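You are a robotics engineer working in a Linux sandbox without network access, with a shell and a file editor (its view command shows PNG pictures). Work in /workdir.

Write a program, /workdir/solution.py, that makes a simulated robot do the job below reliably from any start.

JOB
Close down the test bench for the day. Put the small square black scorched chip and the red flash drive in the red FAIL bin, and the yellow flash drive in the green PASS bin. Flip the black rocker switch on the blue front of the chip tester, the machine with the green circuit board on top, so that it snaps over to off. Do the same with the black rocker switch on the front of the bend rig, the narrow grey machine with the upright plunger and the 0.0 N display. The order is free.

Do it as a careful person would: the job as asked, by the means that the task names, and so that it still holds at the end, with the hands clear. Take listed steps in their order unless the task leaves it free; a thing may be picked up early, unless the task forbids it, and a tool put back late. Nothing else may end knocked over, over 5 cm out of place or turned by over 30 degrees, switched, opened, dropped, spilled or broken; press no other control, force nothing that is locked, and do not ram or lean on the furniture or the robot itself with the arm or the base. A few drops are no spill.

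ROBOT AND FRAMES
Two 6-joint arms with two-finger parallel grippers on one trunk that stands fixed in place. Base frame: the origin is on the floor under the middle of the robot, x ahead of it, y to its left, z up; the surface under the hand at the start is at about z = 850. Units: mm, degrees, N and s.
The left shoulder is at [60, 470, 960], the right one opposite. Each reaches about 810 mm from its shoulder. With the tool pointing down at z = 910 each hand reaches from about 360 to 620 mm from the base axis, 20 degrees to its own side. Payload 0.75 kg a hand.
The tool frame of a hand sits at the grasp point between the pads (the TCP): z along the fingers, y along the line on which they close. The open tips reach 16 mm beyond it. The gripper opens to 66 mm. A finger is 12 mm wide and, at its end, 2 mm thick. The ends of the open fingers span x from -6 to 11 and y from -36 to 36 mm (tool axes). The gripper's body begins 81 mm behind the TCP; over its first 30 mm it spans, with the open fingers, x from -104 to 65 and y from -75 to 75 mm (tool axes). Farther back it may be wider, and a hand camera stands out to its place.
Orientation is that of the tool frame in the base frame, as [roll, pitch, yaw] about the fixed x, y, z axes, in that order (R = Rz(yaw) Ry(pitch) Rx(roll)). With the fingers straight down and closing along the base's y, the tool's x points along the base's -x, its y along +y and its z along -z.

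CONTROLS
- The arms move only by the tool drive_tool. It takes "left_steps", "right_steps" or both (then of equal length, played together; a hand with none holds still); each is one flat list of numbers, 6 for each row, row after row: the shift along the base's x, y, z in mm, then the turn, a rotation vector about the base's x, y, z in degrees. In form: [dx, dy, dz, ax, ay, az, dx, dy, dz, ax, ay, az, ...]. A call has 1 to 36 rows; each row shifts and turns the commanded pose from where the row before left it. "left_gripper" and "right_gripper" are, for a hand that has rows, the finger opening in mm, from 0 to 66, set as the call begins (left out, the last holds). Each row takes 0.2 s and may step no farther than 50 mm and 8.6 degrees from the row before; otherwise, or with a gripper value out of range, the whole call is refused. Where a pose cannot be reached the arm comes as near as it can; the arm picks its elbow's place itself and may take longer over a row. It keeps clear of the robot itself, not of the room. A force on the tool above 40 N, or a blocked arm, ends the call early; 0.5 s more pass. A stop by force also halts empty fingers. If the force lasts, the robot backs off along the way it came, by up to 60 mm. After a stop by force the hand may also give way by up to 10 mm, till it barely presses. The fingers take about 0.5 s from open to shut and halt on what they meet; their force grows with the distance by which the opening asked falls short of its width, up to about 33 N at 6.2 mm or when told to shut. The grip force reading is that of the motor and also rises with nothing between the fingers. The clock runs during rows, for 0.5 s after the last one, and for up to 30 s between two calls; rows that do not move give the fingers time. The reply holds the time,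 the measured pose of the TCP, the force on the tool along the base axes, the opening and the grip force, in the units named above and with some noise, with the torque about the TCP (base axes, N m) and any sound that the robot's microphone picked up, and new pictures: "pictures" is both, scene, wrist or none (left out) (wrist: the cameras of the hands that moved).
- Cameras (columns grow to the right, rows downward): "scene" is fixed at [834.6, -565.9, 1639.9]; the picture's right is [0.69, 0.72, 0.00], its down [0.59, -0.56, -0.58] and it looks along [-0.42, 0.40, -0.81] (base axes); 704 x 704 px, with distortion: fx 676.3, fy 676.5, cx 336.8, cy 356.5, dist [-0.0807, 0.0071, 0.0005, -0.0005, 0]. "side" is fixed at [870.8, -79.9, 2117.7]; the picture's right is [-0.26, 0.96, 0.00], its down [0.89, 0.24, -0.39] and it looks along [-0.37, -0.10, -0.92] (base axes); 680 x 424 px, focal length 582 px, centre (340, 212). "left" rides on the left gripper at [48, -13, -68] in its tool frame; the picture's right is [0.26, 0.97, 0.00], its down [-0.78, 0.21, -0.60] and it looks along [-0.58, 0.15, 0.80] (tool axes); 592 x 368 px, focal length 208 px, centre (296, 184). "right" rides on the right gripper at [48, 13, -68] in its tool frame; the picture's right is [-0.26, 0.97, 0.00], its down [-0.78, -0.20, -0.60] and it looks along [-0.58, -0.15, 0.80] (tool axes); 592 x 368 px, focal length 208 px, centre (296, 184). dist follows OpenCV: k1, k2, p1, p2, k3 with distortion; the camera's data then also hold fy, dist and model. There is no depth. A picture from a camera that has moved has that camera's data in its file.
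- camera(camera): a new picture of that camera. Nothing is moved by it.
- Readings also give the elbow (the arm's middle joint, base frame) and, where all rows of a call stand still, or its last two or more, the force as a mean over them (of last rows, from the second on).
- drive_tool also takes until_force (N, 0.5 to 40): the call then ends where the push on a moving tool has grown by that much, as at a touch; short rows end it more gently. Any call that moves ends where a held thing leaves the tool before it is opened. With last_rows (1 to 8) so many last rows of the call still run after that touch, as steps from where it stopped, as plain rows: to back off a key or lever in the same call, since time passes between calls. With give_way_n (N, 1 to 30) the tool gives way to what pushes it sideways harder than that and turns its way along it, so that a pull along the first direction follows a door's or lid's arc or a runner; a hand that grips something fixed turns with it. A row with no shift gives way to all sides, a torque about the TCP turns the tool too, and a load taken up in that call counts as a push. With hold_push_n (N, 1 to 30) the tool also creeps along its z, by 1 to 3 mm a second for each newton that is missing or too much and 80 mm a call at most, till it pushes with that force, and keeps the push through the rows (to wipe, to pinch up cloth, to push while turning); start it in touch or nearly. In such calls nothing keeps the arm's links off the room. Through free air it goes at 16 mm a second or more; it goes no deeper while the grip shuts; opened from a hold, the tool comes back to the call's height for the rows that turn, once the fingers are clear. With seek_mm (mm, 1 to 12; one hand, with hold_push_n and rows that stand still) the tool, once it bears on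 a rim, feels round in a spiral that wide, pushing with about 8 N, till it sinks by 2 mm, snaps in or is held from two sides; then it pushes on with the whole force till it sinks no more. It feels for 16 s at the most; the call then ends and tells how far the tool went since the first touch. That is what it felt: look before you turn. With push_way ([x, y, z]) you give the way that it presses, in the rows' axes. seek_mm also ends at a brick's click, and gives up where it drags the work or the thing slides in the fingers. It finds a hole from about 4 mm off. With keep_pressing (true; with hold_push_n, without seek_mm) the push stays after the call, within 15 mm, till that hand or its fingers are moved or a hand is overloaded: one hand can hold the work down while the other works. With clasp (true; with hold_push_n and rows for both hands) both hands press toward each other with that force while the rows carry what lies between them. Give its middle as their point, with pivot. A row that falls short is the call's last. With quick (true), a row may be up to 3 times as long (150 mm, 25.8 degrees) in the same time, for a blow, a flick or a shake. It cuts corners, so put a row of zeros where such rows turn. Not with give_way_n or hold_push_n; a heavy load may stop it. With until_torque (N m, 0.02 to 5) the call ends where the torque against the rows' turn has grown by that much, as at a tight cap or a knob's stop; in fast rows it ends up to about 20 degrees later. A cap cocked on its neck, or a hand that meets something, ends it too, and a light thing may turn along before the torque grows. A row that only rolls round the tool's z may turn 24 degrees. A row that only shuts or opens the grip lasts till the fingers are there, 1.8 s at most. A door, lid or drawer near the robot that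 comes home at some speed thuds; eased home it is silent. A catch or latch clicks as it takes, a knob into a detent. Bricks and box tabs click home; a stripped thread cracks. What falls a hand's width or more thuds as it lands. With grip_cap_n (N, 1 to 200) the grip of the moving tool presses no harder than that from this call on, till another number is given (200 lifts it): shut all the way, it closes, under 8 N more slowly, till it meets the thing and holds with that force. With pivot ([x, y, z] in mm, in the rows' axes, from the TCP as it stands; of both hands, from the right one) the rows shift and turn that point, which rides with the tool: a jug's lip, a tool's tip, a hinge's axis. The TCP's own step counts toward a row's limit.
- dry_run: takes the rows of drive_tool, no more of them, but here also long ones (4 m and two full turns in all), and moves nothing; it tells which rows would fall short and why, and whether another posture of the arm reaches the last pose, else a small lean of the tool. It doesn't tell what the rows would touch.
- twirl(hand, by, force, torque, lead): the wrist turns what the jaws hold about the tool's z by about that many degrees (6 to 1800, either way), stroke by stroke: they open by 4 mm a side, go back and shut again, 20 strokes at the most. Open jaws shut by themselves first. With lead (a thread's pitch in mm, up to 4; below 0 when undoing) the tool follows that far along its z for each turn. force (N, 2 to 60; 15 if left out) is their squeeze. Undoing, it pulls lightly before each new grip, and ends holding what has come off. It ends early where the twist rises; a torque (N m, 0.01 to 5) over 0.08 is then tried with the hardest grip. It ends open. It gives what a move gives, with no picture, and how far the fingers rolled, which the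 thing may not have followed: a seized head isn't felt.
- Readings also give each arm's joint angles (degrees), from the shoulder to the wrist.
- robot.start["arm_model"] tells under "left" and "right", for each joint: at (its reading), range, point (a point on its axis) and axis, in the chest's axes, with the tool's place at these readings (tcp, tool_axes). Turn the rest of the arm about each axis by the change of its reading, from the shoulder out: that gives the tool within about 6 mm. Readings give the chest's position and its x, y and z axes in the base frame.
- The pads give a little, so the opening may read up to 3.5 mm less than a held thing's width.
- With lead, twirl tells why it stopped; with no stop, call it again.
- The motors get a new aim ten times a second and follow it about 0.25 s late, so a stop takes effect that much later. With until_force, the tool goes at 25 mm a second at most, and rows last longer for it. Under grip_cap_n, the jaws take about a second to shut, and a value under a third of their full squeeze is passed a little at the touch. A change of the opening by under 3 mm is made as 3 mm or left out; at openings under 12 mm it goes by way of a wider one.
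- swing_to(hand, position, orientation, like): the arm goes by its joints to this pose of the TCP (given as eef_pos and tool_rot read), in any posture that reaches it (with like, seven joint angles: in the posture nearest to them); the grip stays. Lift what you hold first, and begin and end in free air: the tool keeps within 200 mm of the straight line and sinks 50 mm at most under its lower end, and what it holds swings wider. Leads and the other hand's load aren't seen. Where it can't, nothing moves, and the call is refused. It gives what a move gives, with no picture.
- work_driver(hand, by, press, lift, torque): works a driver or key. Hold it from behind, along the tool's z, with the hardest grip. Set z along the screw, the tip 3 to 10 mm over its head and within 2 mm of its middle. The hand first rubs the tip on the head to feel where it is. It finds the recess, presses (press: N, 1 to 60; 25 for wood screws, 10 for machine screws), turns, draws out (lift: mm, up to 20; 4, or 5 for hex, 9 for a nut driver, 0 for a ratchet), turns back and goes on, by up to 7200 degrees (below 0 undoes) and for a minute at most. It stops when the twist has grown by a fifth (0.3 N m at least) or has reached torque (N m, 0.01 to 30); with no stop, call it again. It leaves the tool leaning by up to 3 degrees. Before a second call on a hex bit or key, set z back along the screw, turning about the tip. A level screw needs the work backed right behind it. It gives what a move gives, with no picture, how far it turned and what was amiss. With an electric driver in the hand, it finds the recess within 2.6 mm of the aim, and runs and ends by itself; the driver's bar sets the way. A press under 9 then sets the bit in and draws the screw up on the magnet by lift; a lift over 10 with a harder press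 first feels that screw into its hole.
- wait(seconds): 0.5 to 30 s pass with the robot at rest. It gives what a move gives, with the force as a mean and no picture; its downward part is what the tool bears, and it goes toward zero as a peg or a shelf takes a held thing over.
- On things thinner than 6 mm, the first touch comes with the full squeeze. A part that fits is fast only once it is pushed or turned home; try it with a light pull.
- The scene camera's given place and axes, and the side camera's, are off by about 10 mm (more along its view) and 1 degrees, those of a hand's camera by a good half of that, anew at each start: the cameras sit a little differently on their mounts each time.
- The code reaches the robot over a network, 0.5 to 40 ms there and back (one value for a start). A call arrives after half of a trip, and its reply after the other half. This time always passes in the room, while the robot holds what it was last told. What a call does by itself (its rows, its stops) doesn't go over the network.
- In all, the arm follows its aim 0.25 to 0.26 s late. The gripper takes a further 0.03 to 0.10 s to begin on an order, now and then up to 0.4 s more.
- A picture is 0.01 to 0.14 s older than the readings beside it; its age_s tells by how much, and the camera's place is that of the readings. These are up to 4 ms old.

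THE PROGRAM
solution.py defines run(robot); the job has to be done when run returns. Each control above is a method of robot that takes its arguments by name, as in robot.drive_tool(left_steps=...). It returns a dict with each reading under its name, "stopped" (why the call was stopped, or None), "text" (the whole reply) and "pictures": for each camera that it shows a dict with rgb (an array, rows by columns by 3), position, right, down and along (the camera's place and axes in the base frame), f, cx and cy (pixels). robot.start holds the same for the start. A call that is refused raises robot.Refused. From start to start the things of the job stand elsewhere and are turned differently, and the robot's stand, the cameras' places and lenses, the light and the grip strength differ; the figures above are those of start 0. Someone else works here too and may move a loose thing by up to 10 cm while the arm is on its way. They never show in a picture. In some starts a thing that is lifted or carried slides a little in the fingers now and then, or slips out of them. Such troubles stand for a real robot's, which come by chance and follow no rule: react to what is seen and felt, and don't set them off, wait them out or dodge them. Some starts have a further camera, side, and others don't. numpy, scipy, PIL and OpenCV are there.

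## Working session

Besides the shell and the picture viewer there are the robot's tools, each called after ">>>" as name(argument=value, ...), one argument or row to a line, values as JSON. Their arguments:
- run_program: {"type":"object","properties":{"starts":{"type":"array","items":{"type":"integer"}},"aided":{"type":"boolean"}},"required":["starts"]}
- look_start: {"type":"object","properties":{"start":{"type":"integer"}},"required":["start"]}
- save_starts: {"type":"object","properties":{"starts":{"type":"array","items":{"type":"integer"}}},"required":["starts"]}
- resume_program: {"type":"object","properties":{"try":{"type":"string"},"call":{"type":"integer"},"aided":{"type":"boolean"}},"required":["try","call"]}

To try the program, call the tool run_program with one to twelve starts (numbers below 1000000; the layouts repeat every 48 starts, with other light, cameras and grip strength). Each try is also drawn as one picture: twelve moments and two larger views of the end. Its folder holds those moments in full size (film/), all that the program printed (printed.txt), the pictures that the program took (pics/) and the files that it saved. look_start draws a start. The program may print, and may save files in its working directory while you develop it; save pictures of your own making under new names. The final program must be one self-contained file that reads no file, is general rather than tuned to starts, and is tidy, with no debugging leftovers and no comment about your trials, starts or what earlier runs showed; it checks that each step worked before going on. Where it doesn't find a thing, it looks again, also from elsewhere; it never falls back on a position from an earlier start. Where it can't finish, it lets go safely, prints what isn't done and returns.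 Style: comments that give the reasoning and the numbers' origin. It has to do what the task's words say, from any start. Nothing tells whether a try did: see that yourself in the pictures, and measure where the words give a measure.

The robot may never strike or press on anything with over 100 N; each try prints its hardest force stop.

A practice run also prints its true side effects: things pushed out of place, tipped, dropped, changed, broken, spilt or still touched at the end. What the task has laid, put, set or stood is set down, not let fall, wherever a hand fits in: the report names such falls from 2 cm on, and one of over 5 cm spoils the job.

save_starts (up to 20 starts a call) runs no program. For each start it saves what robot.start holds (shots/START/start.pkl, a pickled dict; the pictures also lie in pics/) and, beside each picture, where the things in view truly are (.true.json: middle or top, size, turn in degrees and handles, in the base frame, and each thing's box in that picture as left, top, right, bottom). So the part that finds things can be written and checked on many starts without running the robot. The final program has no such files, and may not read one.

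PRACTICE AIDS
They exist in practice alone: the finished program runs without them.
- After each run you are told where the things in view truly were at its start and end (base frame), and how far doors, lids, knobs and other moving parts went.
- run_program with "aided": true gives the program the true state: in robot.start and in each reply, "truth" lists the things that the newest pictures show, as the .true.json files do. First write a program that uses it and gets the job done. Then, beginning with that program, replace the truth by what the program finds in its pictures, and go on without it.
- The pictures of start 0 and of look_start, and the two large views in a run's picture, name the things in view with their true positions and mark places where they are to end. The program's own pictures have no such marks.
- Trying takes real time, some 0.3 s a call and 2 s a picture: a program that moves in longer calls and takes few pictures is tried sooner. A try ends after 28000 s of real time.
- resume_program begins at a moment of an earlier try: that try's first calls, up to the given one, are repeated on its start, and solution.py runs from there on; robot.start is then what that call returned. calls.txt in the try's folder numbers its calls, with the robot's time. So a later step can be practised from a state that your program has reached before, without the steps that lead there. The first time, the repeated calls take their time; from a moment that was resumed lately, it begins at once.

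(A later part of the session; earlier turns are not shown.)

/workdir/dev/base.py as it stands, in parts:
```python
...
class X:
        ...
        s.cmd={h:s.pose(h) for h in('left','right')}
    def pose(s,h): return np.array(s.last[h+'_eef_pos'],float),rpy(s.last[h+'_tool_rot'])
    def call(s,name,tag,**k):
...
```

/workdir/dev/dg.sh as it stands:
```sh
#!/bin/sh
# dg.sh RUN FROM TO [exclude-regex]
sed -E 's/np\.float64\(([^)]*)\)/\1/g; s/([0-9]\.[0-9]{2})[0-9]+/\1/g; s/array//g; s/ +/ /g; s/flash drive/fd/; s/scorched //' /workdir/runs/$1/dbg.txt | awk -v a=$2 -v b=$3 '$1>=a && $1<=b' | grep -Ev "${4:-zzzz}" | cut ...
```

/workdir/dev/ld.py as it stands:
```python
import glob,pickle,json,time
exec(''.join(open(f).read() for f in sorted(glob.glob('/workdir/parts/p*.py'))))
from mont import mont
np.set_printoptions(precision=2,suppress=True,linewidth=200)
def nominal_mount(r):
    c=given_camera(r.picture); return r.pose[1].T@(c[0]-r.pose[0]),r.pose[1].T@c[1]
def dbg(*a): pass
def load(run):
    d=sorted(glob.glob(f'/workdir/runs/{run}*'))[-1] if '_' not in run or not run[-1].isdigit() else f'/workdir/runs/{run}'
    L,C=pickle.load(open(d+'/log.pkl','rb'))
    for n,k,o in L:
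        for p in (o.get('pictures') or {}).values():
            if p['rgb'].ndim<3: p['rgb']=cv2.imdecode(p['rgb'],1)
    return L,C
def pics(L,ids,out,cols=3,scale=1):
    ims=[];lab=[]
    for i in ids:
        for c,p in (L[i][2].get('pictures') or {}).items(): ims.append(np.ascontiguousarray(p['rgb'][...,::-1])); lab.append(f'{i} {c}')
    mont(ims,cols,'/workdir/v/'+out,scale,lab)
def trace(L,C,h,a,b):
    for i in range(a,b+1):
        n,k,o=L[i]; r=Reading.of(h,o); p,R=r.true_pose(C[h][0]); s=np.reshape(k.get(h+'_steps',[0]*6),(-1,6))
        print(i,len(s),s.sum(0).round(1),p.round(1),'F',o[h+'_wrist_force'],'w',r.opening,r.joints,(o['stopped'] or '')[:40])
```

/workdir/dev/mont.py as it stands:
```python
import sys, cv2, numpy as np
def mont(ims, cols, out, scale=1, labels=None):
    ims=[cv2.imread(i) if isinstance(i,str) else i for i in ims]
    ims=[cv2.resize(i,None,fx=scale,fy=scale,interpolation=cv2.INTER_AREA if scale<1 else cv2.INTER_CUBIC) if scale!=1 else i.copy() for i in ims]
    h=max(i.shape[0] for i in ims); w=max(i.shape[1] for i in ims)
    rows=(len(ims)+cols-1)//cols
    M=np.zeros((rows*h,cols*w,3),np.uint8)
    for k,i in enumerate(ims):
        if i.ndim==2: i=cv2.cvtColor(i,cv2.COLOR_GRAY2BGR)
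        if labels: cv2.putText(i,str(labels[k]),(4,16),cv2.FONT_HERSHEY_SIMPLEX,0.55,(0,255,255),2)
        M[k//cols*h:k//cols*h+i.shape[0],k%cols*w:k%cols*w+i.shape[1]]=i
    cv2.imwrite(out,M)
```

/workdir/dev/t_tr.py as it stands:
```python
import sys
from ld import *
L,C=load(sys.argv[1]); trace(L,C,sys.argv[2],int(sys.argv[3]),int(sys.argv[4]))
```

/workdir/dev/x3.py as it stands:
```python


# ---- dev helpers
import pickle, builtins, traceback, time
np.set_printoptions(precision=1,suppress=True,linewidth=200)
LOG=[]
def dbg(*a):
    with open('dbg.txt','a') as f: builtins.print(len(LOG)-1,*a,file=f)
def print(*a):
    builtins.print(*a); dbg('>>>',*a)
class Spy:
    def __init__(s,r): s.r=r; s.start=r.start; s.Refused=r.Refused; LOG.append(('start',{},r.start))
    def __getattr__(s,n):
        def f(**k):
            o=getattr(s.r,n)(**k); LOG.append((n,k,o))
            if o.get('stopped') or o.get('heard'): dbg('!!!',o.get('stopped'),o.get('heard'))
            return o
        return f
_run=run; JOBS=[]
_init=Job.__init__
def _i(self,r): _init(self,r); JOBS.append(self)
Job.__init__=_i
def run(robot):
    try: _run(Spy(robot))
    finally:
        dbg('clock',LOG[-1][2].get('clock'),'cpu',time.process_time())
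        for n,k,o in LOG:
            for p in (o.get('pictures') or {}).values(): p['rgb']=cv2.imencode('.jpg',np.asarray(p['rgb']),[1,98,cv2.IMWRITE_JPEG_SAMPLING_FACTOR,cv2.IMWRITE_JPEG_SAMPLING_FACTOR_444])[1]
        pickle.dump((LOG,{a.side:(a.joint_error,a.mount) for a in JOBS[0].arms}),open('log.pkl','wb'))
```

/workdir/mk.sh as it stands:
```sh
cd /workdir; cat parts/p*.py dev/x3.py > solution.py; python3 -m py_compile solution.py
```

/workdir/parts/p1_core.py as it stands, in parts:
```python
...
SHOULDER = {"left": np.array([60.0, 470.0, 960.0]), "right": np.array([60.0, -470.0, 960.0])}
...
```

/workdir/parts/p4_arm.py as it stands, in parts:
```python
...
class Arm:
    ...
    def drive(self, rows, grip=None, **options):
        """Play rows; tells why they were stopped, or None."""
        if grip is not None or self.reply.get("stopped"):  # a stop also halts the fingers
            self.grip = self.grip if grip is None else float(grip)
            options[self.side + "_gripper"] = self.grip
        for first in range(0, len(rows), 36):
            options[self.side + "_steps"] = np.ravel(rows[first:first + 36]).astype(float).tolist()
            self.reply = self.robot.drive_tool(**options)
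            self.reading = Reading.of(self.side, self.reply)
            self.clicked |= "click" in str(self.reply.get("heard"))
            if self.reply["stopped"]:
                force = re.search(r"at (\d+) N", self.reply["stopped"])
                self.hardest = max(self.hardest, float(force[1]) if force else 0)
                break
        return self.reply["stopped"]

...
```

```bash
cd /workdir; dev/dg.sh 011_start5 20 50 "see [FPry]|panel"; dev/dg.sh 011_start0 50 90 "see|choice"; dev/dg.sh 011_start33 50 110 "see|choice|close [10]\.|close 1"; cd dev; python3 t_tr.py 011_start5 left 31 43 | cut -c1-140; cat > t_x.py <<'E'
from ld import *
L,C=load('011_start5')
ids=[i for i in range(30,46) if L[i][2].get('pictures')]; print(ids, [L[i][2]['left_finger_force'] for i in range(35,45)])
pics(L,ids[:4],'a.png',2)
E
python3 t_x.py
```

```text
20 cal left 8 [ 44.5 -10.6 -63.8] [ 0. 0.5 0.1 2.5 -3. 3.1] 216
24 see chip [566.5 56.5] 52 0.81 None
24 grasp 68.12 [564.6 58. 867.9] 51.0 [-39.5 47.6 57.3 1. 45.1 -2. ]
27 close 1 [-0.8 1.8] 2 0.86 [ 1.7 -0.3 1.1]
29 close 0.45 [-2.5 3.2] 2 0.83 [-1.5 0.9 -0.7]
31 close 0.18 [-3.1 2.9] 2 0.85 [-0. -0.9 0.3]
38 landed -5.16
39 close 0 [-4.8 4.5] 2 0.77 [ 3.5 -2. -5.2]
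40 width 26.0
42 release 53.58 [425.5 1. 878.5] [-56.6 39.9 68. 17.4 52.5 -4.5]
43 !!! stopped in row 6 (left hand): the held thing left the tool; the commanded pose is now the measured one None
44 >>> Setback: the chip left the fingers.
46 see chip [426.2 25.2] 19 0.72 FAIL bin
46 choice left 5.05 (19.12, 99.41)
48 see chip [427. 25.5] 19 0.71 FAIL bin
50 grasp 5.85 [459.2 135.7 866.6] 43.0 [-41. 35.9 74. 3.1 66. -36.2]
53 grasp 58.49 [ 283.4 -290. 866. ] 43.0 [ 38.9 -0.2 130.6 0. 49.6 -84.1]
57 close 1 [-2.3 1. ] 0 0.94 [-0.1 0.5 -0.4]
59 close 0.45 [-2.9 0.6] 0 0.94 [ 0.1 -0.2 7.3]
61 close 0.18 [-3. 0.5] 0 0.91 [-1.9 -0.5 -0.6]
64 landed -0.79
65 close 0 [-2.3 0.3] 0 0.85 [ 2.9 1.5 -0.8]
66 !!! stopped in row 1 (right hand): the force on the tool passed its limit at 55 N (the readings are from after the stop); the commanded pose is now the measured one No
66 width 38.4
67 >>> Setback: the fingers missed the red fd.
72 grasp 47.97 [ 283.8 -289.7 866. ] 43.0 [ 38.9 -0.1 130.5 0. 49.6 -84.1]
76 close 1 [-2.6 0.7] 0 0.94 [-0.6 0.7 -0.2]
78 close 0.45 [-2.9 0.6] 0 0.94 [-0.2 -0.2 7.3]
80 close 0.18 [25.4 28.7] -77 0.31 [0.4 1. 0.1]
80 >>> Setback: the red fd has moved.
86 grasp 13.15 [ 325. -254.1 866. ] 43.0 [ 39.2 8.5 118.8 0. 52.6 -82.8]
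90 close 1 [-2.9 1.3] 0 0.94 [-0.5 0.6 -1. ]
52 grasp 79.14 [ 305.3 -243.9 866. ] 43.0 [ 42.7 7.3 120.7 0. 52.1 -39.3]
57 >>> Setback: the red fd has moved.
63 grasp 15.39 [ 319.9 -328.8 866. ] 43.0 [ 28.5 1.2 128.8 0. 50. -51.5]
73 landed -0.94
74 close 0 [-1.1 -2. ] -1 0.78 [ 0.7 -0. -0.9]
75 !!! stopped in row 1 (right hand): the force on the tool passed its limit at 47 N (the readings are from after the stop); the commanded pose is now the measured one No
75 width 25.2
76 >>> Setback: the fingers missed the red fd.
81 grasp 30.20 [ 316.7 -328.7 866. ] 43.0 [ 28.8 0.8 129.4 0. 49.8 -51.2]
91 landed -0.92
92 close 0 [-1.4 -1.2] -1 0.82 [ 0.9 0.2 -0.9]
93 !!! stopped in row 1 (right hand): the force on the tool passed its limit at 48 N (the readings are from after the stop); the commanded pose is now the measured one No
93 width 33.2
94 >>> Setback: the fingers missed the red fd.
99 grasp 37.48 [ 315. -328. 866.] 31.0 [ 29.1 0.6 129.6 0. 49.8 -50.9]
109 landed -0.82
110 close 0 [-1.7 -1.1] -1 0.75 [ 1.2 0.3 -0.8]
31 1 [0. 0. 0. 0. 0. 0.] [559.3  62.7 882.1] F [-14.9, 12.0, 0.8] w 51.1 [-39.4  44.5  59.5  -1.7  48.5  -4.9] 
32 5 [  4.3  -3.  -14.2   0.1  -0.1  -0. ] [563.3  60.8 866.1] F [-16.4, 14.6, 1.7] w 51.1 [-39.4  46.7  58.3  -1.4  47.6  -4.9] 
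33 2 [ 0.  0. -3.  0.  0.  0.] [564.3  59.8 866.3] F [-6.4, 5.1, 3.7] w 51.1 [-39.4  46.8  58.3  -1.4  47.1  -4.9] 
34 2 [ 0.  0. -3.  0.  0.  0.] [564.7  59.4 864.4] F [-4.1, 3.2, 3.8] w 51.1 [-39.4  47.   58.3  -1.4  46.8  -4.9] 
35 2 [ 0.  0. -3.  0.  0.  0.] [565.4  58.9 863.2] F [2.8, -3.1, 4.1] w 51.1 [-39.4  47.1  58.4  -1.4  46.3  -4.9] 
36 2 [ 0.  0. -3.  0.  0.  0.] [566.1  58.4 862.8] F [2.5, -2.2, 8.8] w 51.1 [-39.4  47.2  58.4  -1.3  46.   -4.9] 
37 2 [ 0.  0. -3.  0.  0.  0.] [566.7  58.  863. ] F [1.3, -1.1, 9.5] w 51.1 [-39.4  47.2  58.5  -1.3  45.6  -4.9] 
38 2 [ 0.  0. -3.  0.  0.  0.] [567.2  57.7 862.7] F [4.6, -4.4, 14.4] w 50.8 [-39.4  47.2  58.7  -1.2  45.2  -4.9] 
39 1 [0. 0. 0. 0. 0. 0.] [567.2  57.7 862.7] F [4.5, -5.4, 13.8] w 50.8 [-39.4  47.2  58.7  -1.2  45.2  -4.9] 
40 5 [0. 0. 0. 0. 0. 0.] [571.3  61.7 862.8] F [-3.2, 5.6, 7.0] w 26.0 [-39.   47.1  58.9  -0.8  44.6  -5.1] 
41 7 [-28.5  21.3  82.1   0.    0.    0. ] [540.2  81.2 910.3] F [17.9, -14.1, -3.4] w 26.0 [-39.4  37.7  65.8  -0.7  50.6  -5.5] 
42 4 [-10.6   7.9  35.    0.    0.    0. ] [530.7  88.4 947.1] F [17.1, -12.7, -1.4] w 26.0 [-39.5  33.3  66.4  -0.7  54.4  -5.6] 
43 6 [-126.1  -78.8    1.3   15.9   -5.1  -18.9] [401.5   5.7 959. ] F [-1.0, 2.7, -0.5] w 0.0 [-58.4  30.9  67.2  13.3  63.8  -6.2] stopped
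[31, 39] [0.1, 0.0, 0.0, 0.1, 0.0, 22.9, 22.4, 22.6, 18.1, 17.6]
```

View /workdir/v/a.png

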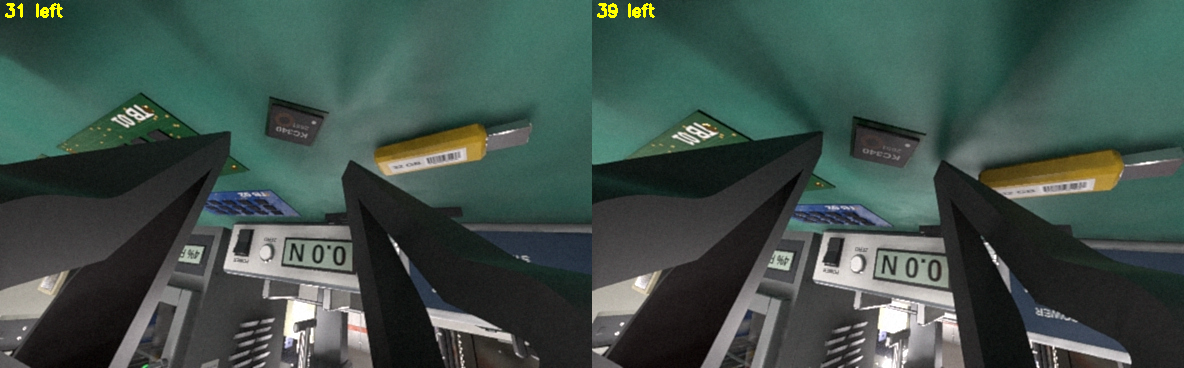

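```bash
cd /workdir && sed -n 41,46p runs/011_start5/calls.txt && cat > dev/x5.py <<'E'
def run(robot):
    o=robot.camera(camera='left')
    cv2.imwrite('held.png',np.asarray(o['pictures']['left']['rgb'])[...,::-1])
    builtins.print(robot.start['left_grip_width'],robot.start['left_finger_force'],list(robot.start.get('pictures') or []))
E
cat parts/p*.py dev/x3.py dev/x5.py > solution.py
```

```text
41 70.9 s drive_tool
42 72.2 s drive_tool
43 75.5 s drive_tool
44 76.6 s drive_tool
45 78.5 s drive_tool
46 79.3 s drive_tool
```

>>> resume_program(
  try="011_start5",
  call=42,
)

```text
start 5: the program ran to its end; ended at 72 s after 1 calls; force stops 0; side effects: chip d is still touched; picture: runs/012_start5/film.png
truly, at the start (base frame, mm): chip tester power switch middle [712.0, 127.0, 888.0], turned to 7.0 degrees (shut -7.0, open 7.0); bend rig power switch middle [719.0, -106.0, 883.0], turned to 7.0 degrees (shut -7.0, open 7.0); flash drive middle [449.0, 129.0, 855.0], turned -6.0 degrees; fail bin middle [378.0, -4.0, 875.0], turned -86.0 degrees; flash drive middle [585.0, 112.0, 855.0], turned 102.0 degrees; pass bin middle [495.0, 293.0, 875.0], turned 4.0 degrees; scorched chip middle [552.0, 48.0, 852.0], turned -127.0 degrees; test board middle [556.0, -75.0, 852.0], turned -85.0 degrees; flash module middle [540.0, -221.0, 851.0], turned -83.0 degrees; flash module middle [595.0, -214.0, 851.0], turned -94.0 degrees; memory card middle [547.0, -320.0, 852.0], turned -78.0 degrees
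truly, at the end (base frame, mm): chip tester power switch middle [712.0, 127.0, 888.0], turned to 7.0 degrees (shut -7.0, open 7.0); bend rig power switch middle [719.0, -106.0, 883.0], turned to 7.0 degrees (shut -7.0, open 7.0); flash drive middle [449.0, 129.0, 855.0], turned -6.0 degrees; fail bin middle [378.0, -4.0, 875.0], turned -86.0 degrees; flash drive middle [585.0, 112.0, 855.0], turned 102.0 degrees; pass bin middle [495.0, 293.0, 875.0], turned 4.0 degrees; scorched chip middle [516.0, 81.0, 936.0], turned -127.0 degrees; test board middle [556.0, -75.0, 852.0], turned -85.0 degrees; plastic tweezers middle [692.0, 79.0, 854.0], turned -80.0 degrees; chip tester start button middle [713.0, 171.0, 899.0], slid to -0.0 (shut 0.0, open 2.0); test board middle [661.0, -77.0, 852.0], turned -92.0 degrees; chip tester test dial middle [703.0, 237.0, 894.0], turned to -30.0 degrees (shut -30.0, open 30.0); bend rig zero button middle [720.0, -65.0, 894.0], slid to -0.0 (shut 0.0, open 2.0); cleanroom wiper middle [562.0, -435.0, 853.0], its own corners [[504.0, -386.0, 851.0], [502.0, -392.0, 851.0], [507.0, -393.0, 852.0], [514.0, -389.0, 854.0]], 30% lying open; flash module middle [540.0, -221.0, 851.0], turned -83.0 degrees; flash module middle [595.0, -214.0, 851.0], turned -94.0 degrees
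truly, parts that move: chip tester power switch turns from -7 (shut) to 7 (open) degrees: 7 at the start, 7 to 7 on the way, 7 at the end; bend rig power switch turns from -7 (shut) to 7 (open) degrees: 7 at the start, 7 to 7 on the way, 7 at the end; chip tester test dial turns from -30 (shut) to 30 (open) degrees: -30 at the start, -30 to -30 on the way, -30 at the end; chip tester start button slides from 0 (shut) to 2 (open) mm: -0 at the start, -0 to -0 on the way, -0 at the end; test bench drives drawer slides from 0 (shut) to 380 (open) mm: 0 at the start, 0 to 0 on the way, 0 at the end; chip tester socket lid turns from 0 (shut) to 105 (open) degrees: -0 at the start, -0 to -0 on the way, -0 at the end; bend rig zero button slides from 0 (shut) to 2 (open) mm: -0 at the start, -0 to -0 on the way, -0 at the end
26.0 23.2 []
```

```bash
cd /workdir && sh mk.sh && python3 -c "
import cv2
a=cv2.imread('runs/012_start5/held.png')[90:220,200:400]; a=(255*(a/255.)**0.6).astype('uint8'); cv2.imwrite('v/a.png',cv2.resize(a,None,fx=3,fy=3,interpolation=cv2.INTER_CUBIC))"
```

```text
(no output)
```

View /workdir/v/a.png

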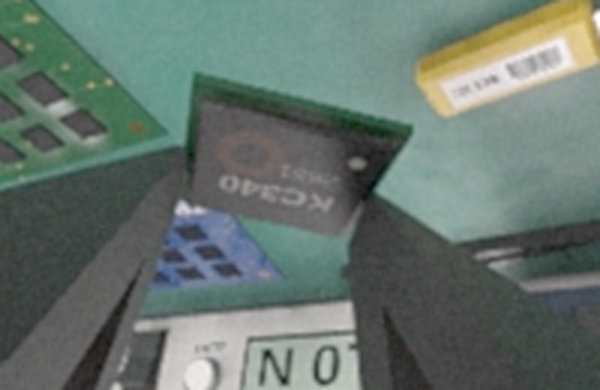

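```bash
cd /workdir/dev; python3 t_tr.py 011_start0 right 61 66 | cut -c1-135; python3 t_tr.py 011_start33 right 70 75 | cut -c1-135; python3 t_tr.py 011_start33 right 106 112 | cut -c1-135; cat > t_x.py <<'E'
from ld import *
for run in ['011_start0','011_start8','011_start21','011_start28','011_start33']:
    L,C=load(run)
    for i,(n,k,o) in enumerate(L):
        h='left' if 'left_steps' in k else 'right'
        if len(k.get(h+'_steps',[]))==30 and k.get(h+'_gripper')==0 and not any(k[h+'_steps']):
            p=L[i-1][2]; print(run[4:],i,'r%.0f'%np.hypot(*(np.array(p[h+'_eef_pos'])-SHOULDER[h])[:2]),np.round(p[h+'_wrist_force']),'->',np.round(o[h+'_wrist_force']),np.subtract(o[h+'_eef_pos'],p[h+'_eef_pos']).round(1),o[h+'_grip_width'],o[h+'_finger_force'])
E
python3 t_x.py
```

```text
61 1 [0. 0. 0. 0. 0. 0.] [ 278.8 -290.1  879.8] F [2.5, 1.1, 7.1] w 42.8 [ 39.2  -2.9 130.2   3.4  50.8 -83.9] 
62 4 [  1.7   0.3 -13.8  -0.2  -0.4  -0.2] [ 282.7 -288.3  865.8] F [3.4, 0.7, 7.3] w 42.8 [ 39.3  -0.5 130.6   2.9  47.8 -83.2] 
63 2 [ 0.  0. -3.  0.  0.  0.] [ 282.8 -288.2  865.3] F [6.1, 3.4, 17.7] w 43.2 [ 39.3  -0.4 130.7   2.9  47.6 -83.2] 
64 2 [ 0.  0. -3.  0.  0.  0.] [ 283.3 -288.3  865.2] F [3.8, -0.3, 28.4] w 43.9 [ 39.3  -0.5 130.8   2.8  47.4 -83.2] 
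65 1 [0. 0. 0. 0. 0. 0.] [ 283.3 -288.3  865.2] F [4.3, -0.8, 28.7] w 43.9 [ 39.3  -0.5 130.8   2.8  47.4 -83.2] 
66 5 [0. 0. 0. 0. 0. 0.] [ 283.1 -287.5  865.6] F [3.6, 5.3, -0.7] w 38.4 [ 39.4  -0.6 130.8   2.8  47.2 -83.2] stopped in row 1 (right
70 1 [0. 0. 0. 0. 0. 0.] [ 319.2 -330.3  880.5] F [1.6, -0.8, 7.4] w 43.0 [ 28.4  -1.4 128.5  -0.1  53.3 -53. ] 
71 4 [ -0.1   0.7 -14.5   0.2   0.    0.1] [ 319.6 -329.2  866.2] F [1.2, 0.4, 7.2] w 43.0 [ 28.5   0.5 129.7   0.   49.9 -52.9] 
72 2 [ 0.  0. -3.  0.  0.  0.] [ 319.4 -329.4  865.2] F [1.3, 0.9, 15.2] w 43.2 [ 28.5   0.5 129.8   0.   49.6 -53.1] 
73 2 [ 0.  0. -3.  0.  0.  0.] [ 319.8 -329.6  865.1] F [3.1, -1.6, 28.3] w 44.0 [ 28.4   0.5 129.9   0.   49.5 -53.1] 
74 1 [0. 0. 0. 0. 0. 0.] [ 319.8 -329.6  865.1] F [2.8, -1.2, 28.1] w 44.0 [ 28.4   0.5 129.9   0.   49.5 -53.1] 
75 5 [0. 0. 0. 0. 0. 0.] [ 316.6 -328.4  865.3] F [0.3, 0.8, -1.3] w 25.2 [ 28.8   0.3 130.2   0.1  49.7 -52.7] stopped in row 1 (right
106 1 [0. 0. 0. 0. 0. 0.] [ 313.2 -327.7  879.2] F [-0.3, -1.2, 6.8] w 31.0 [ 29.6  -1.6 129.1  -0.3  53.3 -52.1] 
107 4 [  0.   -0.8 -13.2   0.4  -0.2  -0.3] [ 313.9 -327.8  866.3] F [1.0, 2.4, 7.6] w 31.0 [ 29.4  -0.1 130.5  -0.2  49.9 -52.5] 
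108 2 [ 0.  0. -3.  0.  0.  0.] [ 313.9 -328.   865.3] F [1.5, 1.0, 12.7] w 31.2 [ 29.3   0.  130.6  -0.2  49.6 -52.5] 
109 2 [ 0.  0. -3.  0.  0.  0.] [ 314.4 -328.2  865.2] F [0.5, 0.4, 25.9] w 32.0 [ 29.3   0.  130.6  -0.2  49.5 -52.6] 
110 1 [0. 0. 0. 0. 0. 0.] [ 314.4 -328.2  865.2] F [0.3, -0.5, 25.5] w 32.0 [ 29.3   0.  130.6  -0.2  49.5 -52.6] 
111 5 [0. 0. 0. 0. 0. 0.] [ 311.2 -327.5  865. ] F [-3.6, 0.7, 28.1] w 18.0 [ 29.5  -0.3 131.    0.2  49.6 -51.9] 
112 7 [-0.  -0.1 81.   0.   0.   0. ] [ 309.9 -329.8  928.6] F [0.5, 0.7, -9.9] w 18.0 [ 29.4  -6.9 124.1  -0.1  65.  -52. ] 
start0 36 r560 [18.  9. 15.] -> [18.  8. 15.] [ 0.5 -1.3  0.3] 25.8 32.8
start0 66 r294 [ 4. -1. 29.] -> [ 4.  5. -1.] [-0.2  0.8  0.4] 38.4 0.0
start0 99 r346 [ 3.  3. 21.] -> [-1. -0.  6.] [-1.6 -0.8  0.3] 20.1 0.1
start0 128 r471 [13.  6. 15.] -> [15.  5. 14.] [-0.3 -0.4  0. ] 17.7 33.1
start8 37 r581 [ 6.  2. 14.] -> [ 2.  0. 13.] [0.6 1.8 0.1] 25.8 32.8
start8 68 r446 [ 6.  4. 19.] -> [ 2.  5. 19.] [-2.6  1.4  0. ] 17.8 32.6
start8 99 r516 [10.  7. 18.] -> [-8. -5. 14.] [-3.  -0.8 -0.4] 17.9 32.7
start21 36 r557 [15.  7. 17.] -> [ 2.  2. 13.] [ 0.1 -1.6  0.3] 25.8 29.8
start21 76 r386 [ 2.  3. 14.] -> [ 3.  2. 20.] [-0.8 -1.4  0.1] 18.0 30.0
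start21 106 r531 [13.  6. 16.] -> [ 9.  5. 11.] [ 0.9 -1.7 -0.1] 18.0 30.2
start28 43 r556 [ 6.  2. 11.] -> [ 6.  4. 11.] [-1.2  3.1 -0.3] 26.0 26.5
start28 72 r460 [ 3.  2. 17.] -> [ 7.  4. 20.] [-1.2  0.4  0. ] 17.9 26.3
start28 106 r513 [ 8.  3. 11.] -> [ 6.  5. 12.] [-1.9  1.1 -0.3] 17.9 26.3
start33 35 r568 [ 8.  3. 14.] -> [12.  3. 12.] [ 2.2 -2.7  0. ] 26.0 23.0
start33 75 r291 [ 3. -1. 28.] -> [ 0.  1. -1.] [-3.2  1.2  0.2] 25.2 0.2
start33 93 r288 [-0. -1. 28.] -> [ 1. -1. -0.] [-0.7  0.3  0.5] 33.2 0.1
start33 111 r287 [ 0. -0. 26.] -> [-4.  1. 28.] [-3.2  0.7 -0.2] 18.0 22.8
start33 142 r620 [13.  4. 13.] -> [-15.  -6.   7.] [-2.2  3.4 -0.2] 18.0 22.6
```

```bash
cd /workdir && ls . parts dev runs && wc -l parts/* && cat mk.sh
```

```text
.:
__pycache__
dev
mk.sh
parts
pics
runs
shots
solution.py
start0
v

dev:
M.npy
base.py
dg.sh
e1.py
e2.py
e3.py
errm.py
fing.py
kin0.py
ld.py
lib0.py
mkviews.py
mont.py
sfm.py
sub.py
t_cal.py
t_cal2.py
t_cov.py
t_crop.py
t_fix.py
t_mat.py
t_misc.py
t_pale.py
t_pan.py
t_pan0.py
t_plan.py
t_press0.py
t_press1.py
t_relay.py
t_see.py
t_seq.py
t_tr.py
t_wr.py
t_x.py
tru.py
ws.pkl
x0.py
x1.py
x2.py
x3.py
x4.py
x5.py

parts:
p1_core.py
p2_calib.py
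p3a_see.py
p3b_panel.py
p4_arm.py
p5_plan.py
p6_job.py

runs:
003_start0
004_start1
004_start13
004_start3
005_start0
006_start0
006_start6
007_start0
007_start2
008_start0
008_start21
008_start24
008_start30
009_start22
009_start30
009_start6
010_start0
010_start1
010_start2
010_start3
010_start4
010_start5
010_start54
010_start7
010_start8
010_start9
011_start0
011_start21
011_start28
011_start33
011_start5
011_start8
012_start5
  231 parts/p1_core.py
  158 parts/p2_calib.py
  182 parts/p3a_see.py
  125 parts/p3b_panel.py
  106 parts/p4_arm.py
  274 parts/p5_plan.py
  524 parts/p6_job.py
 1600 total
cd /workdir; cat parts/p*.py dev/x3.py > solution.py; python3 -m py_compile solution.py
```

```bash
cd /workdir && cat parts/p1_core.py parts/p4_arm.py
```

```text
"""Close down the test bench: sort a chip and two flash drives into bins, switch two machines off.

The arms' readings are some degrees off, so each arm first calibrates itself from a few pictures
of the bench and of its own fingers. After that, every thing is looked at again from close by,
right before the hand touches it, and again afterwards to check the result.
Units are mm, degrees and N. A pose is a pair (position, rotation matrix) in the base frame.
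"""
import re
from dataclasses import dataclass, replace
from functools import cached_property
from itertools import combinations, product

import cv2
import numpy as np
from scipy.optimize import least_squares, minimize
from scipy.spatial.transform import Rotation

BENCH = 850.0  # height of the bench top, as given with the job
UP = np.array([0.0, 0.0, 1.0])


# ---------------------------------------------------------------- geometry

def turn(vector):
    """Rotation matrix of a rotation vector in degrees."""
    return Rotation.from_rotvec(vector, degrees=True).as_matrix()


def turn_between(start, end):
    """Rotation vector, about the base axes, that takes one orientation to another."""
    return Rotation.from_matrix(end @ start.T).as_rotvec(degrees=True)


def rot_z(angle):
    c, s = np.cos(np.radians(angle)), np.sin(np.radians(angle))
    return np.array([[c, -s, 0], [s, c, 0], [0, 0, 1]])


def rot_y(angle):
    c, s = np.cos(np.radians(angle)), np.sin(np.radians(angle))
    return np.array([[c, 0, s], [0, 1, 0], [-s, 0, c]])


def bearing(vector):
    return np.degrees(np.arctan2(vector[1], vector[0]))


def tool_turn(yaw, lean=0.0, toward=None):
    """Fingers down, the camera looking out along `yaw`, the tips swung by `lean` to `toward`."""
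    toward = yaw if toward is None else toward
    return rot_z(toward) @ rot_y(-lean) @ rot_z(yaw - toward) @ rot_y(180)


def given_camera(picture):
    """The camera pose that comes with a picture; its axes are rounded, so square them up."""
    u, _, v = np.linalg.svd(np.array([picture[k] for k in ("right", "down", "along")], float).T)
    return np.array(picture["position"], float), u @ v


def pixels(points, camera, lens):
    """Array coordinates of points in a picture; what lies behind the lens lands far outside."""
    local = (points - camera[0]) @ camera[1]
    depth = np.maximum(local[..., 2], 1e-3)
    x, y = local[..., 0] / depth, local[..., 1] / depth
    if lens.get("dist") is not None:
        k1, k2, p1, p2, k3 = lens["dist"]
        r = np.minimum(x * x + y * y, 1.5)  # the polynomial folds back far outside the picture
        gain = 1 + r * (k1 + r * (k2 + r * k3))
        x, y = (x * gain + 2 * p1 * x * y + p2 * (r + 2 * x * x),
                y * gain + p1 * (r + 2 * y * y) + 2 * p2 * x * y)
    uv = np.stack([lens["f"] * x + lens["cx"], lens.get("fy", lens["f"]) * y + lens["cy"]], -1)
    return np.clip(uv - 0.5, -3e3, 3e3)


def lookup(image, uv):
    """Bilinear values at a 2-D array of array coordinates; zero outside the image."""
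    return cv2.remap(image, uv.astype(np.float32), None, cv2.INTER_LINEAR)


def level_grid(low, high, step, z):
    """Points of a level rectangle: rows run along x, columns along y."""
    x, y = np.meshgrid(np.arange(low[0], high[0], step), np.arange(low[1], high[1], step),
                       indexing="ij")
    return np.dstack([x, y, np.full_like(x, z)])


def ramp(value, low, high):
    return np.clip((value - low) / (high - low), 0, 1).astype(np.float32)


def blur(image, sigma):
    return cv2.GaussianBlur(image, (0, 0), sigma)


# ---------------------------------------------------------------- the arm's build

# Link lengths from robot.start["arm_model"]. Joints here: waist, shoulder, elbow, forearm roll,
# wrist pitch, wrist roll, all zero with the arm pointing straight up.
SHOULDER = {"left": np.array([60.0, 470.0, 960.0]), "right": np.array([60.0, -470.0, 960.0])}
JOINT_SIGN = {"left": np.array([-1, 1, 1, -1, 1, -1]), "right": np.ones(6)}
UPPER_ARM = np.array([59.55, 0.0, 300.0])
FOREARM = 300.0
HAND = 199.7
UPPER_LENGTH = np.linalg.norm(UPPER_ARM)
STRETCHED = UPPER_LENGTH + FOREARM  # shoulder to wrist with a straight elbow
OPEN = 66.0

# A finger in the tool frame, y counted outward from its pad, measured in the hand cameras'
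# pictures. Its three straight outline edges (inner, tip, outer) each run with the finger on the
# same side; hull and root enclose all of it.
TIP = np.array([2.5, 0.0, 16.0])
FINGER_EDGES = np.array([[[-3.9, 0.45, 14.9], [-26.0, 6.4, -46.1]],
                         [[7.2, 0.35, 16.2], [-2.4, 0.25, 16.0]],
                         [[15.8, 22.3, -31.1], [6.2, 2.45, 14.9]]])
FINGER_HULL = np.array([[-3, 0, 16], [8, 0, 16], [7, 3, 16], [-27, 5, -48], [27, 5, -49],
                        [17, 25, -31], [19, 33, -39], [20, 33, -47], [-22, 34, -44]])
FINGER_ROOT = np.array(list(product((-30, 25), (4, 27), (-50, -72))))


def forward(side, q):
    R = rot_z(q[0]) @ rot_y(q[1])
    elbow = SHOULDER[side] + R @ UPPER_ARM
    R = R @ rot_y(q[2])
    wrist = elbow + FOREARM * R[:, 2]
    R = R @ rot_z(q[3]) @ rot_y(q[4]) @ rot_z(q[5])
    return wrist + HAND * R[:, 2], R


def stretch(side, pose):
    """How far the wrist is from the shoulder."""
    return np.linalg.norm(pose[0] - HAND * pose[1][:, 2] - SHOULDER[side])


def inverse(side, pose):
    """Joints for a pose, elbow up and forearm not flipped; a straight arm where it is too far."""
    w = pose[0] - HAND * pose[1][:, 2] - SHOULDER[side]
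    d = min(np.linalg.norm(w), STRETCHED - 1e-3)
    crank = np.degrees(np.arctan2(UPPER_ARM[0], UPPER_ARM[2]))
    lift = np.arccos((UPPER_LENGTH ** 2 + d * d - FOREARM ** 2) / (2 * UPPER_LENGTH * d))
    bend = np.arccos((d * d - UPPER_LENGTH ** 2 - FOREARM ** 2) / (2 * UPPER_LENGTH * FOREARM))
    waist = bearing(w)
    shoulder = np.degrees(np.arctan2(np.hypot(w[0], w[1]), w[2]) - lift) - crank
    elbow = np.degrees(bend) + crank
    M = (rot_z(waist) @ rot_y(shoulder + elbow)).T @ pose[1]
    roll = (bearing(M[:, 2]) + 90) % 180 - 90
    M = rot_z(roll).T @ M
    pitch = np.degrees(np.arctan2(M[0, 2], M[2, 2]))
    return np.array([waist, shoulder, elbow, roll, pitch, bearing((rot_y(pitch).T @ M)[:, 0])])


def on_fingers(points, opening):
    """Points of one finger, placed on both fingers of a gripper with this opening."""
    points = points + [0, opening / 2, 0]
    return np.array([points * [1, -1, 1], points])


@dataclass
class Reading:
    """What one reply says about one arm."""
    side: str
    joints: np.ndarray
    pose: tuple
    opening: float
    picture: dict

    @classmethod
    def of(cls, side, reply):
        joints = np.delete(reply[side + "_joint angles"], 2) * JOINT_SIGN[side]  # third is a dummy
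        R = Rotation.from_euler("xyz", reply[side + "_tool_rot"], degrees=True).as_matrix()
        return cls(side, joints, (np.array(reply[side + "_eef_pos"], float), R),
                   reply[side + "_grip_width"], (reply.get("pictures") or {}).get(side))

    def true_pose(self, joint_error):
        """The read pose, which is finer than the read joints, moved by the joints' errors."""
        p0, R0 = forward(self.side, self.joints)
        p1, R1 = forward(self.side, self.joints + joint_error)
        return self.pose[0] + p1 - p0, R1 @ R0.T @ self.pose[1]


def mounted(tool, mount):
    """Pose of a camera that sits at `mount` in the frame of the tool."""
    return tool[0] + tool[1] @ mount[0], tool[1] @ mount[1]


def nudged(pose, change):
    return pose[0] + change[:3], turn(change[3:]) @ pose[1]


# ---------------------------------------------------------------- pictures

class View:
    """A picture, the pose of its camera, and which of its pixels the fingers leave free."""

    def __init__(self, picture, camera=None, free=None, mat=None, hand=None):
        self.lens, self.hand = picture, hand
        self.rgb = np.asarray(picture["rgb"], np.float32)
        self.camera = camera or given_camera(picture)
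        self.free = np.ones(self.rgb.shape[:2], np.float32) if free is None else free
        self.mat = mat  # the colour of the bench mat in this camera, if it is known already

    @cached_property
    def shades(self):
        return shade(blur(self.rgb, 0.6))

    @cached_property
    def classes(self):
        return colour_classes(self.rgb, mat_colour([self]) if self.mat is None else self.mat)

    def sample(self, image, points):
        """Values of `image` at a grid of points, and whether the picture shows each point."""
        uv = pixels(points, self.camera, self.lens)
        return lookup(image, uv), lookup(self.free, uv) > 0.99

    def grain(self, points):
        """Length on a level surface that one pixel covers there."""
        ray = points - self.camera[0]
        return (ray ** 2).sum(-1) / np.maximum(-ray[..., 2], 1) / self.lens["f"]


def hand_view(reading, joint_error, mount, mat=None, load=None):
    """View through a hand camera; the fingers, their load and four pixels round them are masked."""
    free = np.ones(reading.picture["rgb"].shape[:2], np.uint8)
    parts = [*on_fingers(FINGER_HULL, reading.opening), *on_fingers(FINGER_ROOT, reading.opening)]
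    if load:
        parts.append(np.vstack([load.outline, load.outline + load.kind.size[2] * load.up]))
    for part in parts:
        outline = cv2.convexHull(pixels(part, mount, reading.picture).round().astype(np.int32))
        cv2.fillConvexPoly(free, outline, 0)
        cv2.polylines(free, [outline], True, 0, 8)
    camera = mounted(reading.true_pose(joint_error), mount)
    return View(reading.picture, camera, free.astype(np.float32), mat, reading.side)


# ---------------------------------------------------------------- moving an arm

STILL = np.zeros(6)  # a row that only lets time pass


def rows_between(a, b, pace):
    """Equal rows from one pose to another, none longer than `pace` mm or 8 degrees."""
    step = np.r_[b[0] - a[0], turn_between(a[1], b[1])]
    n = int(max(np.linalg.norm(step[:3]) / pace, np.linalg.norm(step[3:]) / 8)) + 1
    return [step / n] * n


class Setback(Exception):
    """A step did not work out. The hand draws back, and the job goes on from a fresh look."""


class Arm:
    """One arm, steered by its true pose: the reading, corrected by the calibration.

    The soft joints rest up to 2 cm off their command, so every move is given as a step from
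    where the hand is, and is followed by corrections where the place matters.
    """

    def __init__(self, robot, side):
        self.robot, self.side = robot, side
        self.reply, self.reading = robot.start, Reading.of(side, robot.start)
        (p, R), camera = self.reading.pose, given_camera(self.reading.picture)
        self.mount = R.T @ (camera[0] - p), R.T @ camera[1]
        self.joint_error = np.zeros(6)
        self.calibrated = False
        self.mat = None  # the bench mat's colour in this hand's camera
        self.panels = {}  # the machines' fronts as this arm has measured them
        self.grip, self.load = OPEN, None
        self.ground = 0.0  # how much higher than expected the fingers last met the bench
        self.clicked, self.hardest = False, 0.0  # what a push has sounded and felt like

    @property
    def pose(self):
        return self.reading.true_pose(self.joint_error)

    def drive(self, rows, grip=None, **options):
        """Play rows; tells why they were stopped, or None."""
        if grip is not None or self.reply.get("stopped"):  # a stop also halts the fingers
            self.grip = self.grip if grip is None else float(grip)
            options[self.side + "_gripper"] = self.grip
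        for first in range(0, len(rows), 36):
            options[self.side + "_steps"] = np.ravel(rows[first:first + 36]).astype(float).tolist()
            self.reply = self.robot.drive_tool(**options)
            self.reading = Reading.of(self.side, self.reply)
            self.clicked |= "click" in str(self.reply.get("heard"))
            if self.reply["stopped"]:
                force = re.search(r"at (\d+) N", self.reply["stopped"])
                self.hardest = max(self.hardest, float(force[1]) if force else 0)
                break
        return self.reply["stopped"]

    def follow(self, path, pace=35.0, **options):
        """Go through a list of poses on straight lines, `pace` mm a row."""
        rows = [row for a, b in zip([self.pose] + path, path) for row in rows_between(a, b, pace)]
        return self.drive(rows + [STILL], **options)

    def sweep(self, goal):
        """A straight line to `goal` on which the hand turns as the joints would turn it, so the
        wrist never takes the short way through its end stop."""
        start, end = self.reading.joints + self.joint_error, inverse(self.side, goal)
        here = self.pose[0]
        n = int(np.abs(end - start).max() / 20) + 1
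        return [(here + s * (goal[0] - here), forward(self.side, start + s * (end - start))[1])
                for s in np.arange(1, n) / n] + [goal]

    def miss(self, goal):
        """How far off the hand is, in mm or degrees, whichever is more."""
        p, R = self.pose
        return max(np.linalg.norm(goal[0] - p), np.linalg.norm(turn_between(R, goal[1])))

    def settle(self, goal, within, tries=3):
        for _ in range(tries):
            if self.miss(goal) > within:
                self.follow([goal], pace=10)

    def land(self, goal, touch):
        """Go down to `goal`, with `touch` on till the hand bears; tells how high it ended.

        Going down freely, friction reads as up to 8 N and may hold the hand 1 cm behind its
        command. So a touch is more force with some trailing, or else much more trailing.
        """
        stopped = self.follow([goal], pace=5)
        trailing = max(self.pose[0][2] - goal[0][2], 0)
        for _ in range(14):
            height = self.pose[0][2] - goal[0][2]
            bears = trailing > (4 if self.reply[self.side + "_wrist_force"][2] > 11 else 18)
            if stopped or bears or height < 3 and not touch:
                break
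            stopped = self.drive([[0, 0, -3, 0, 0, 0], STILL])
            trailing = max(trailing + 3 - height + self.pose[0][2] - goal[0][2], 0)
        return self.pose[0][2] - goal[0][2]

    def look(self):
        """A picture from the hand at rest. It is older than its reading, so wait a row first."""
        self.drive([STILL], pictures="wrist")
        return self.view(self.reading)

    def view(self, reading):
        return hand_view(reading, self.joint_error, self.mount, self.mat, self.load)
```

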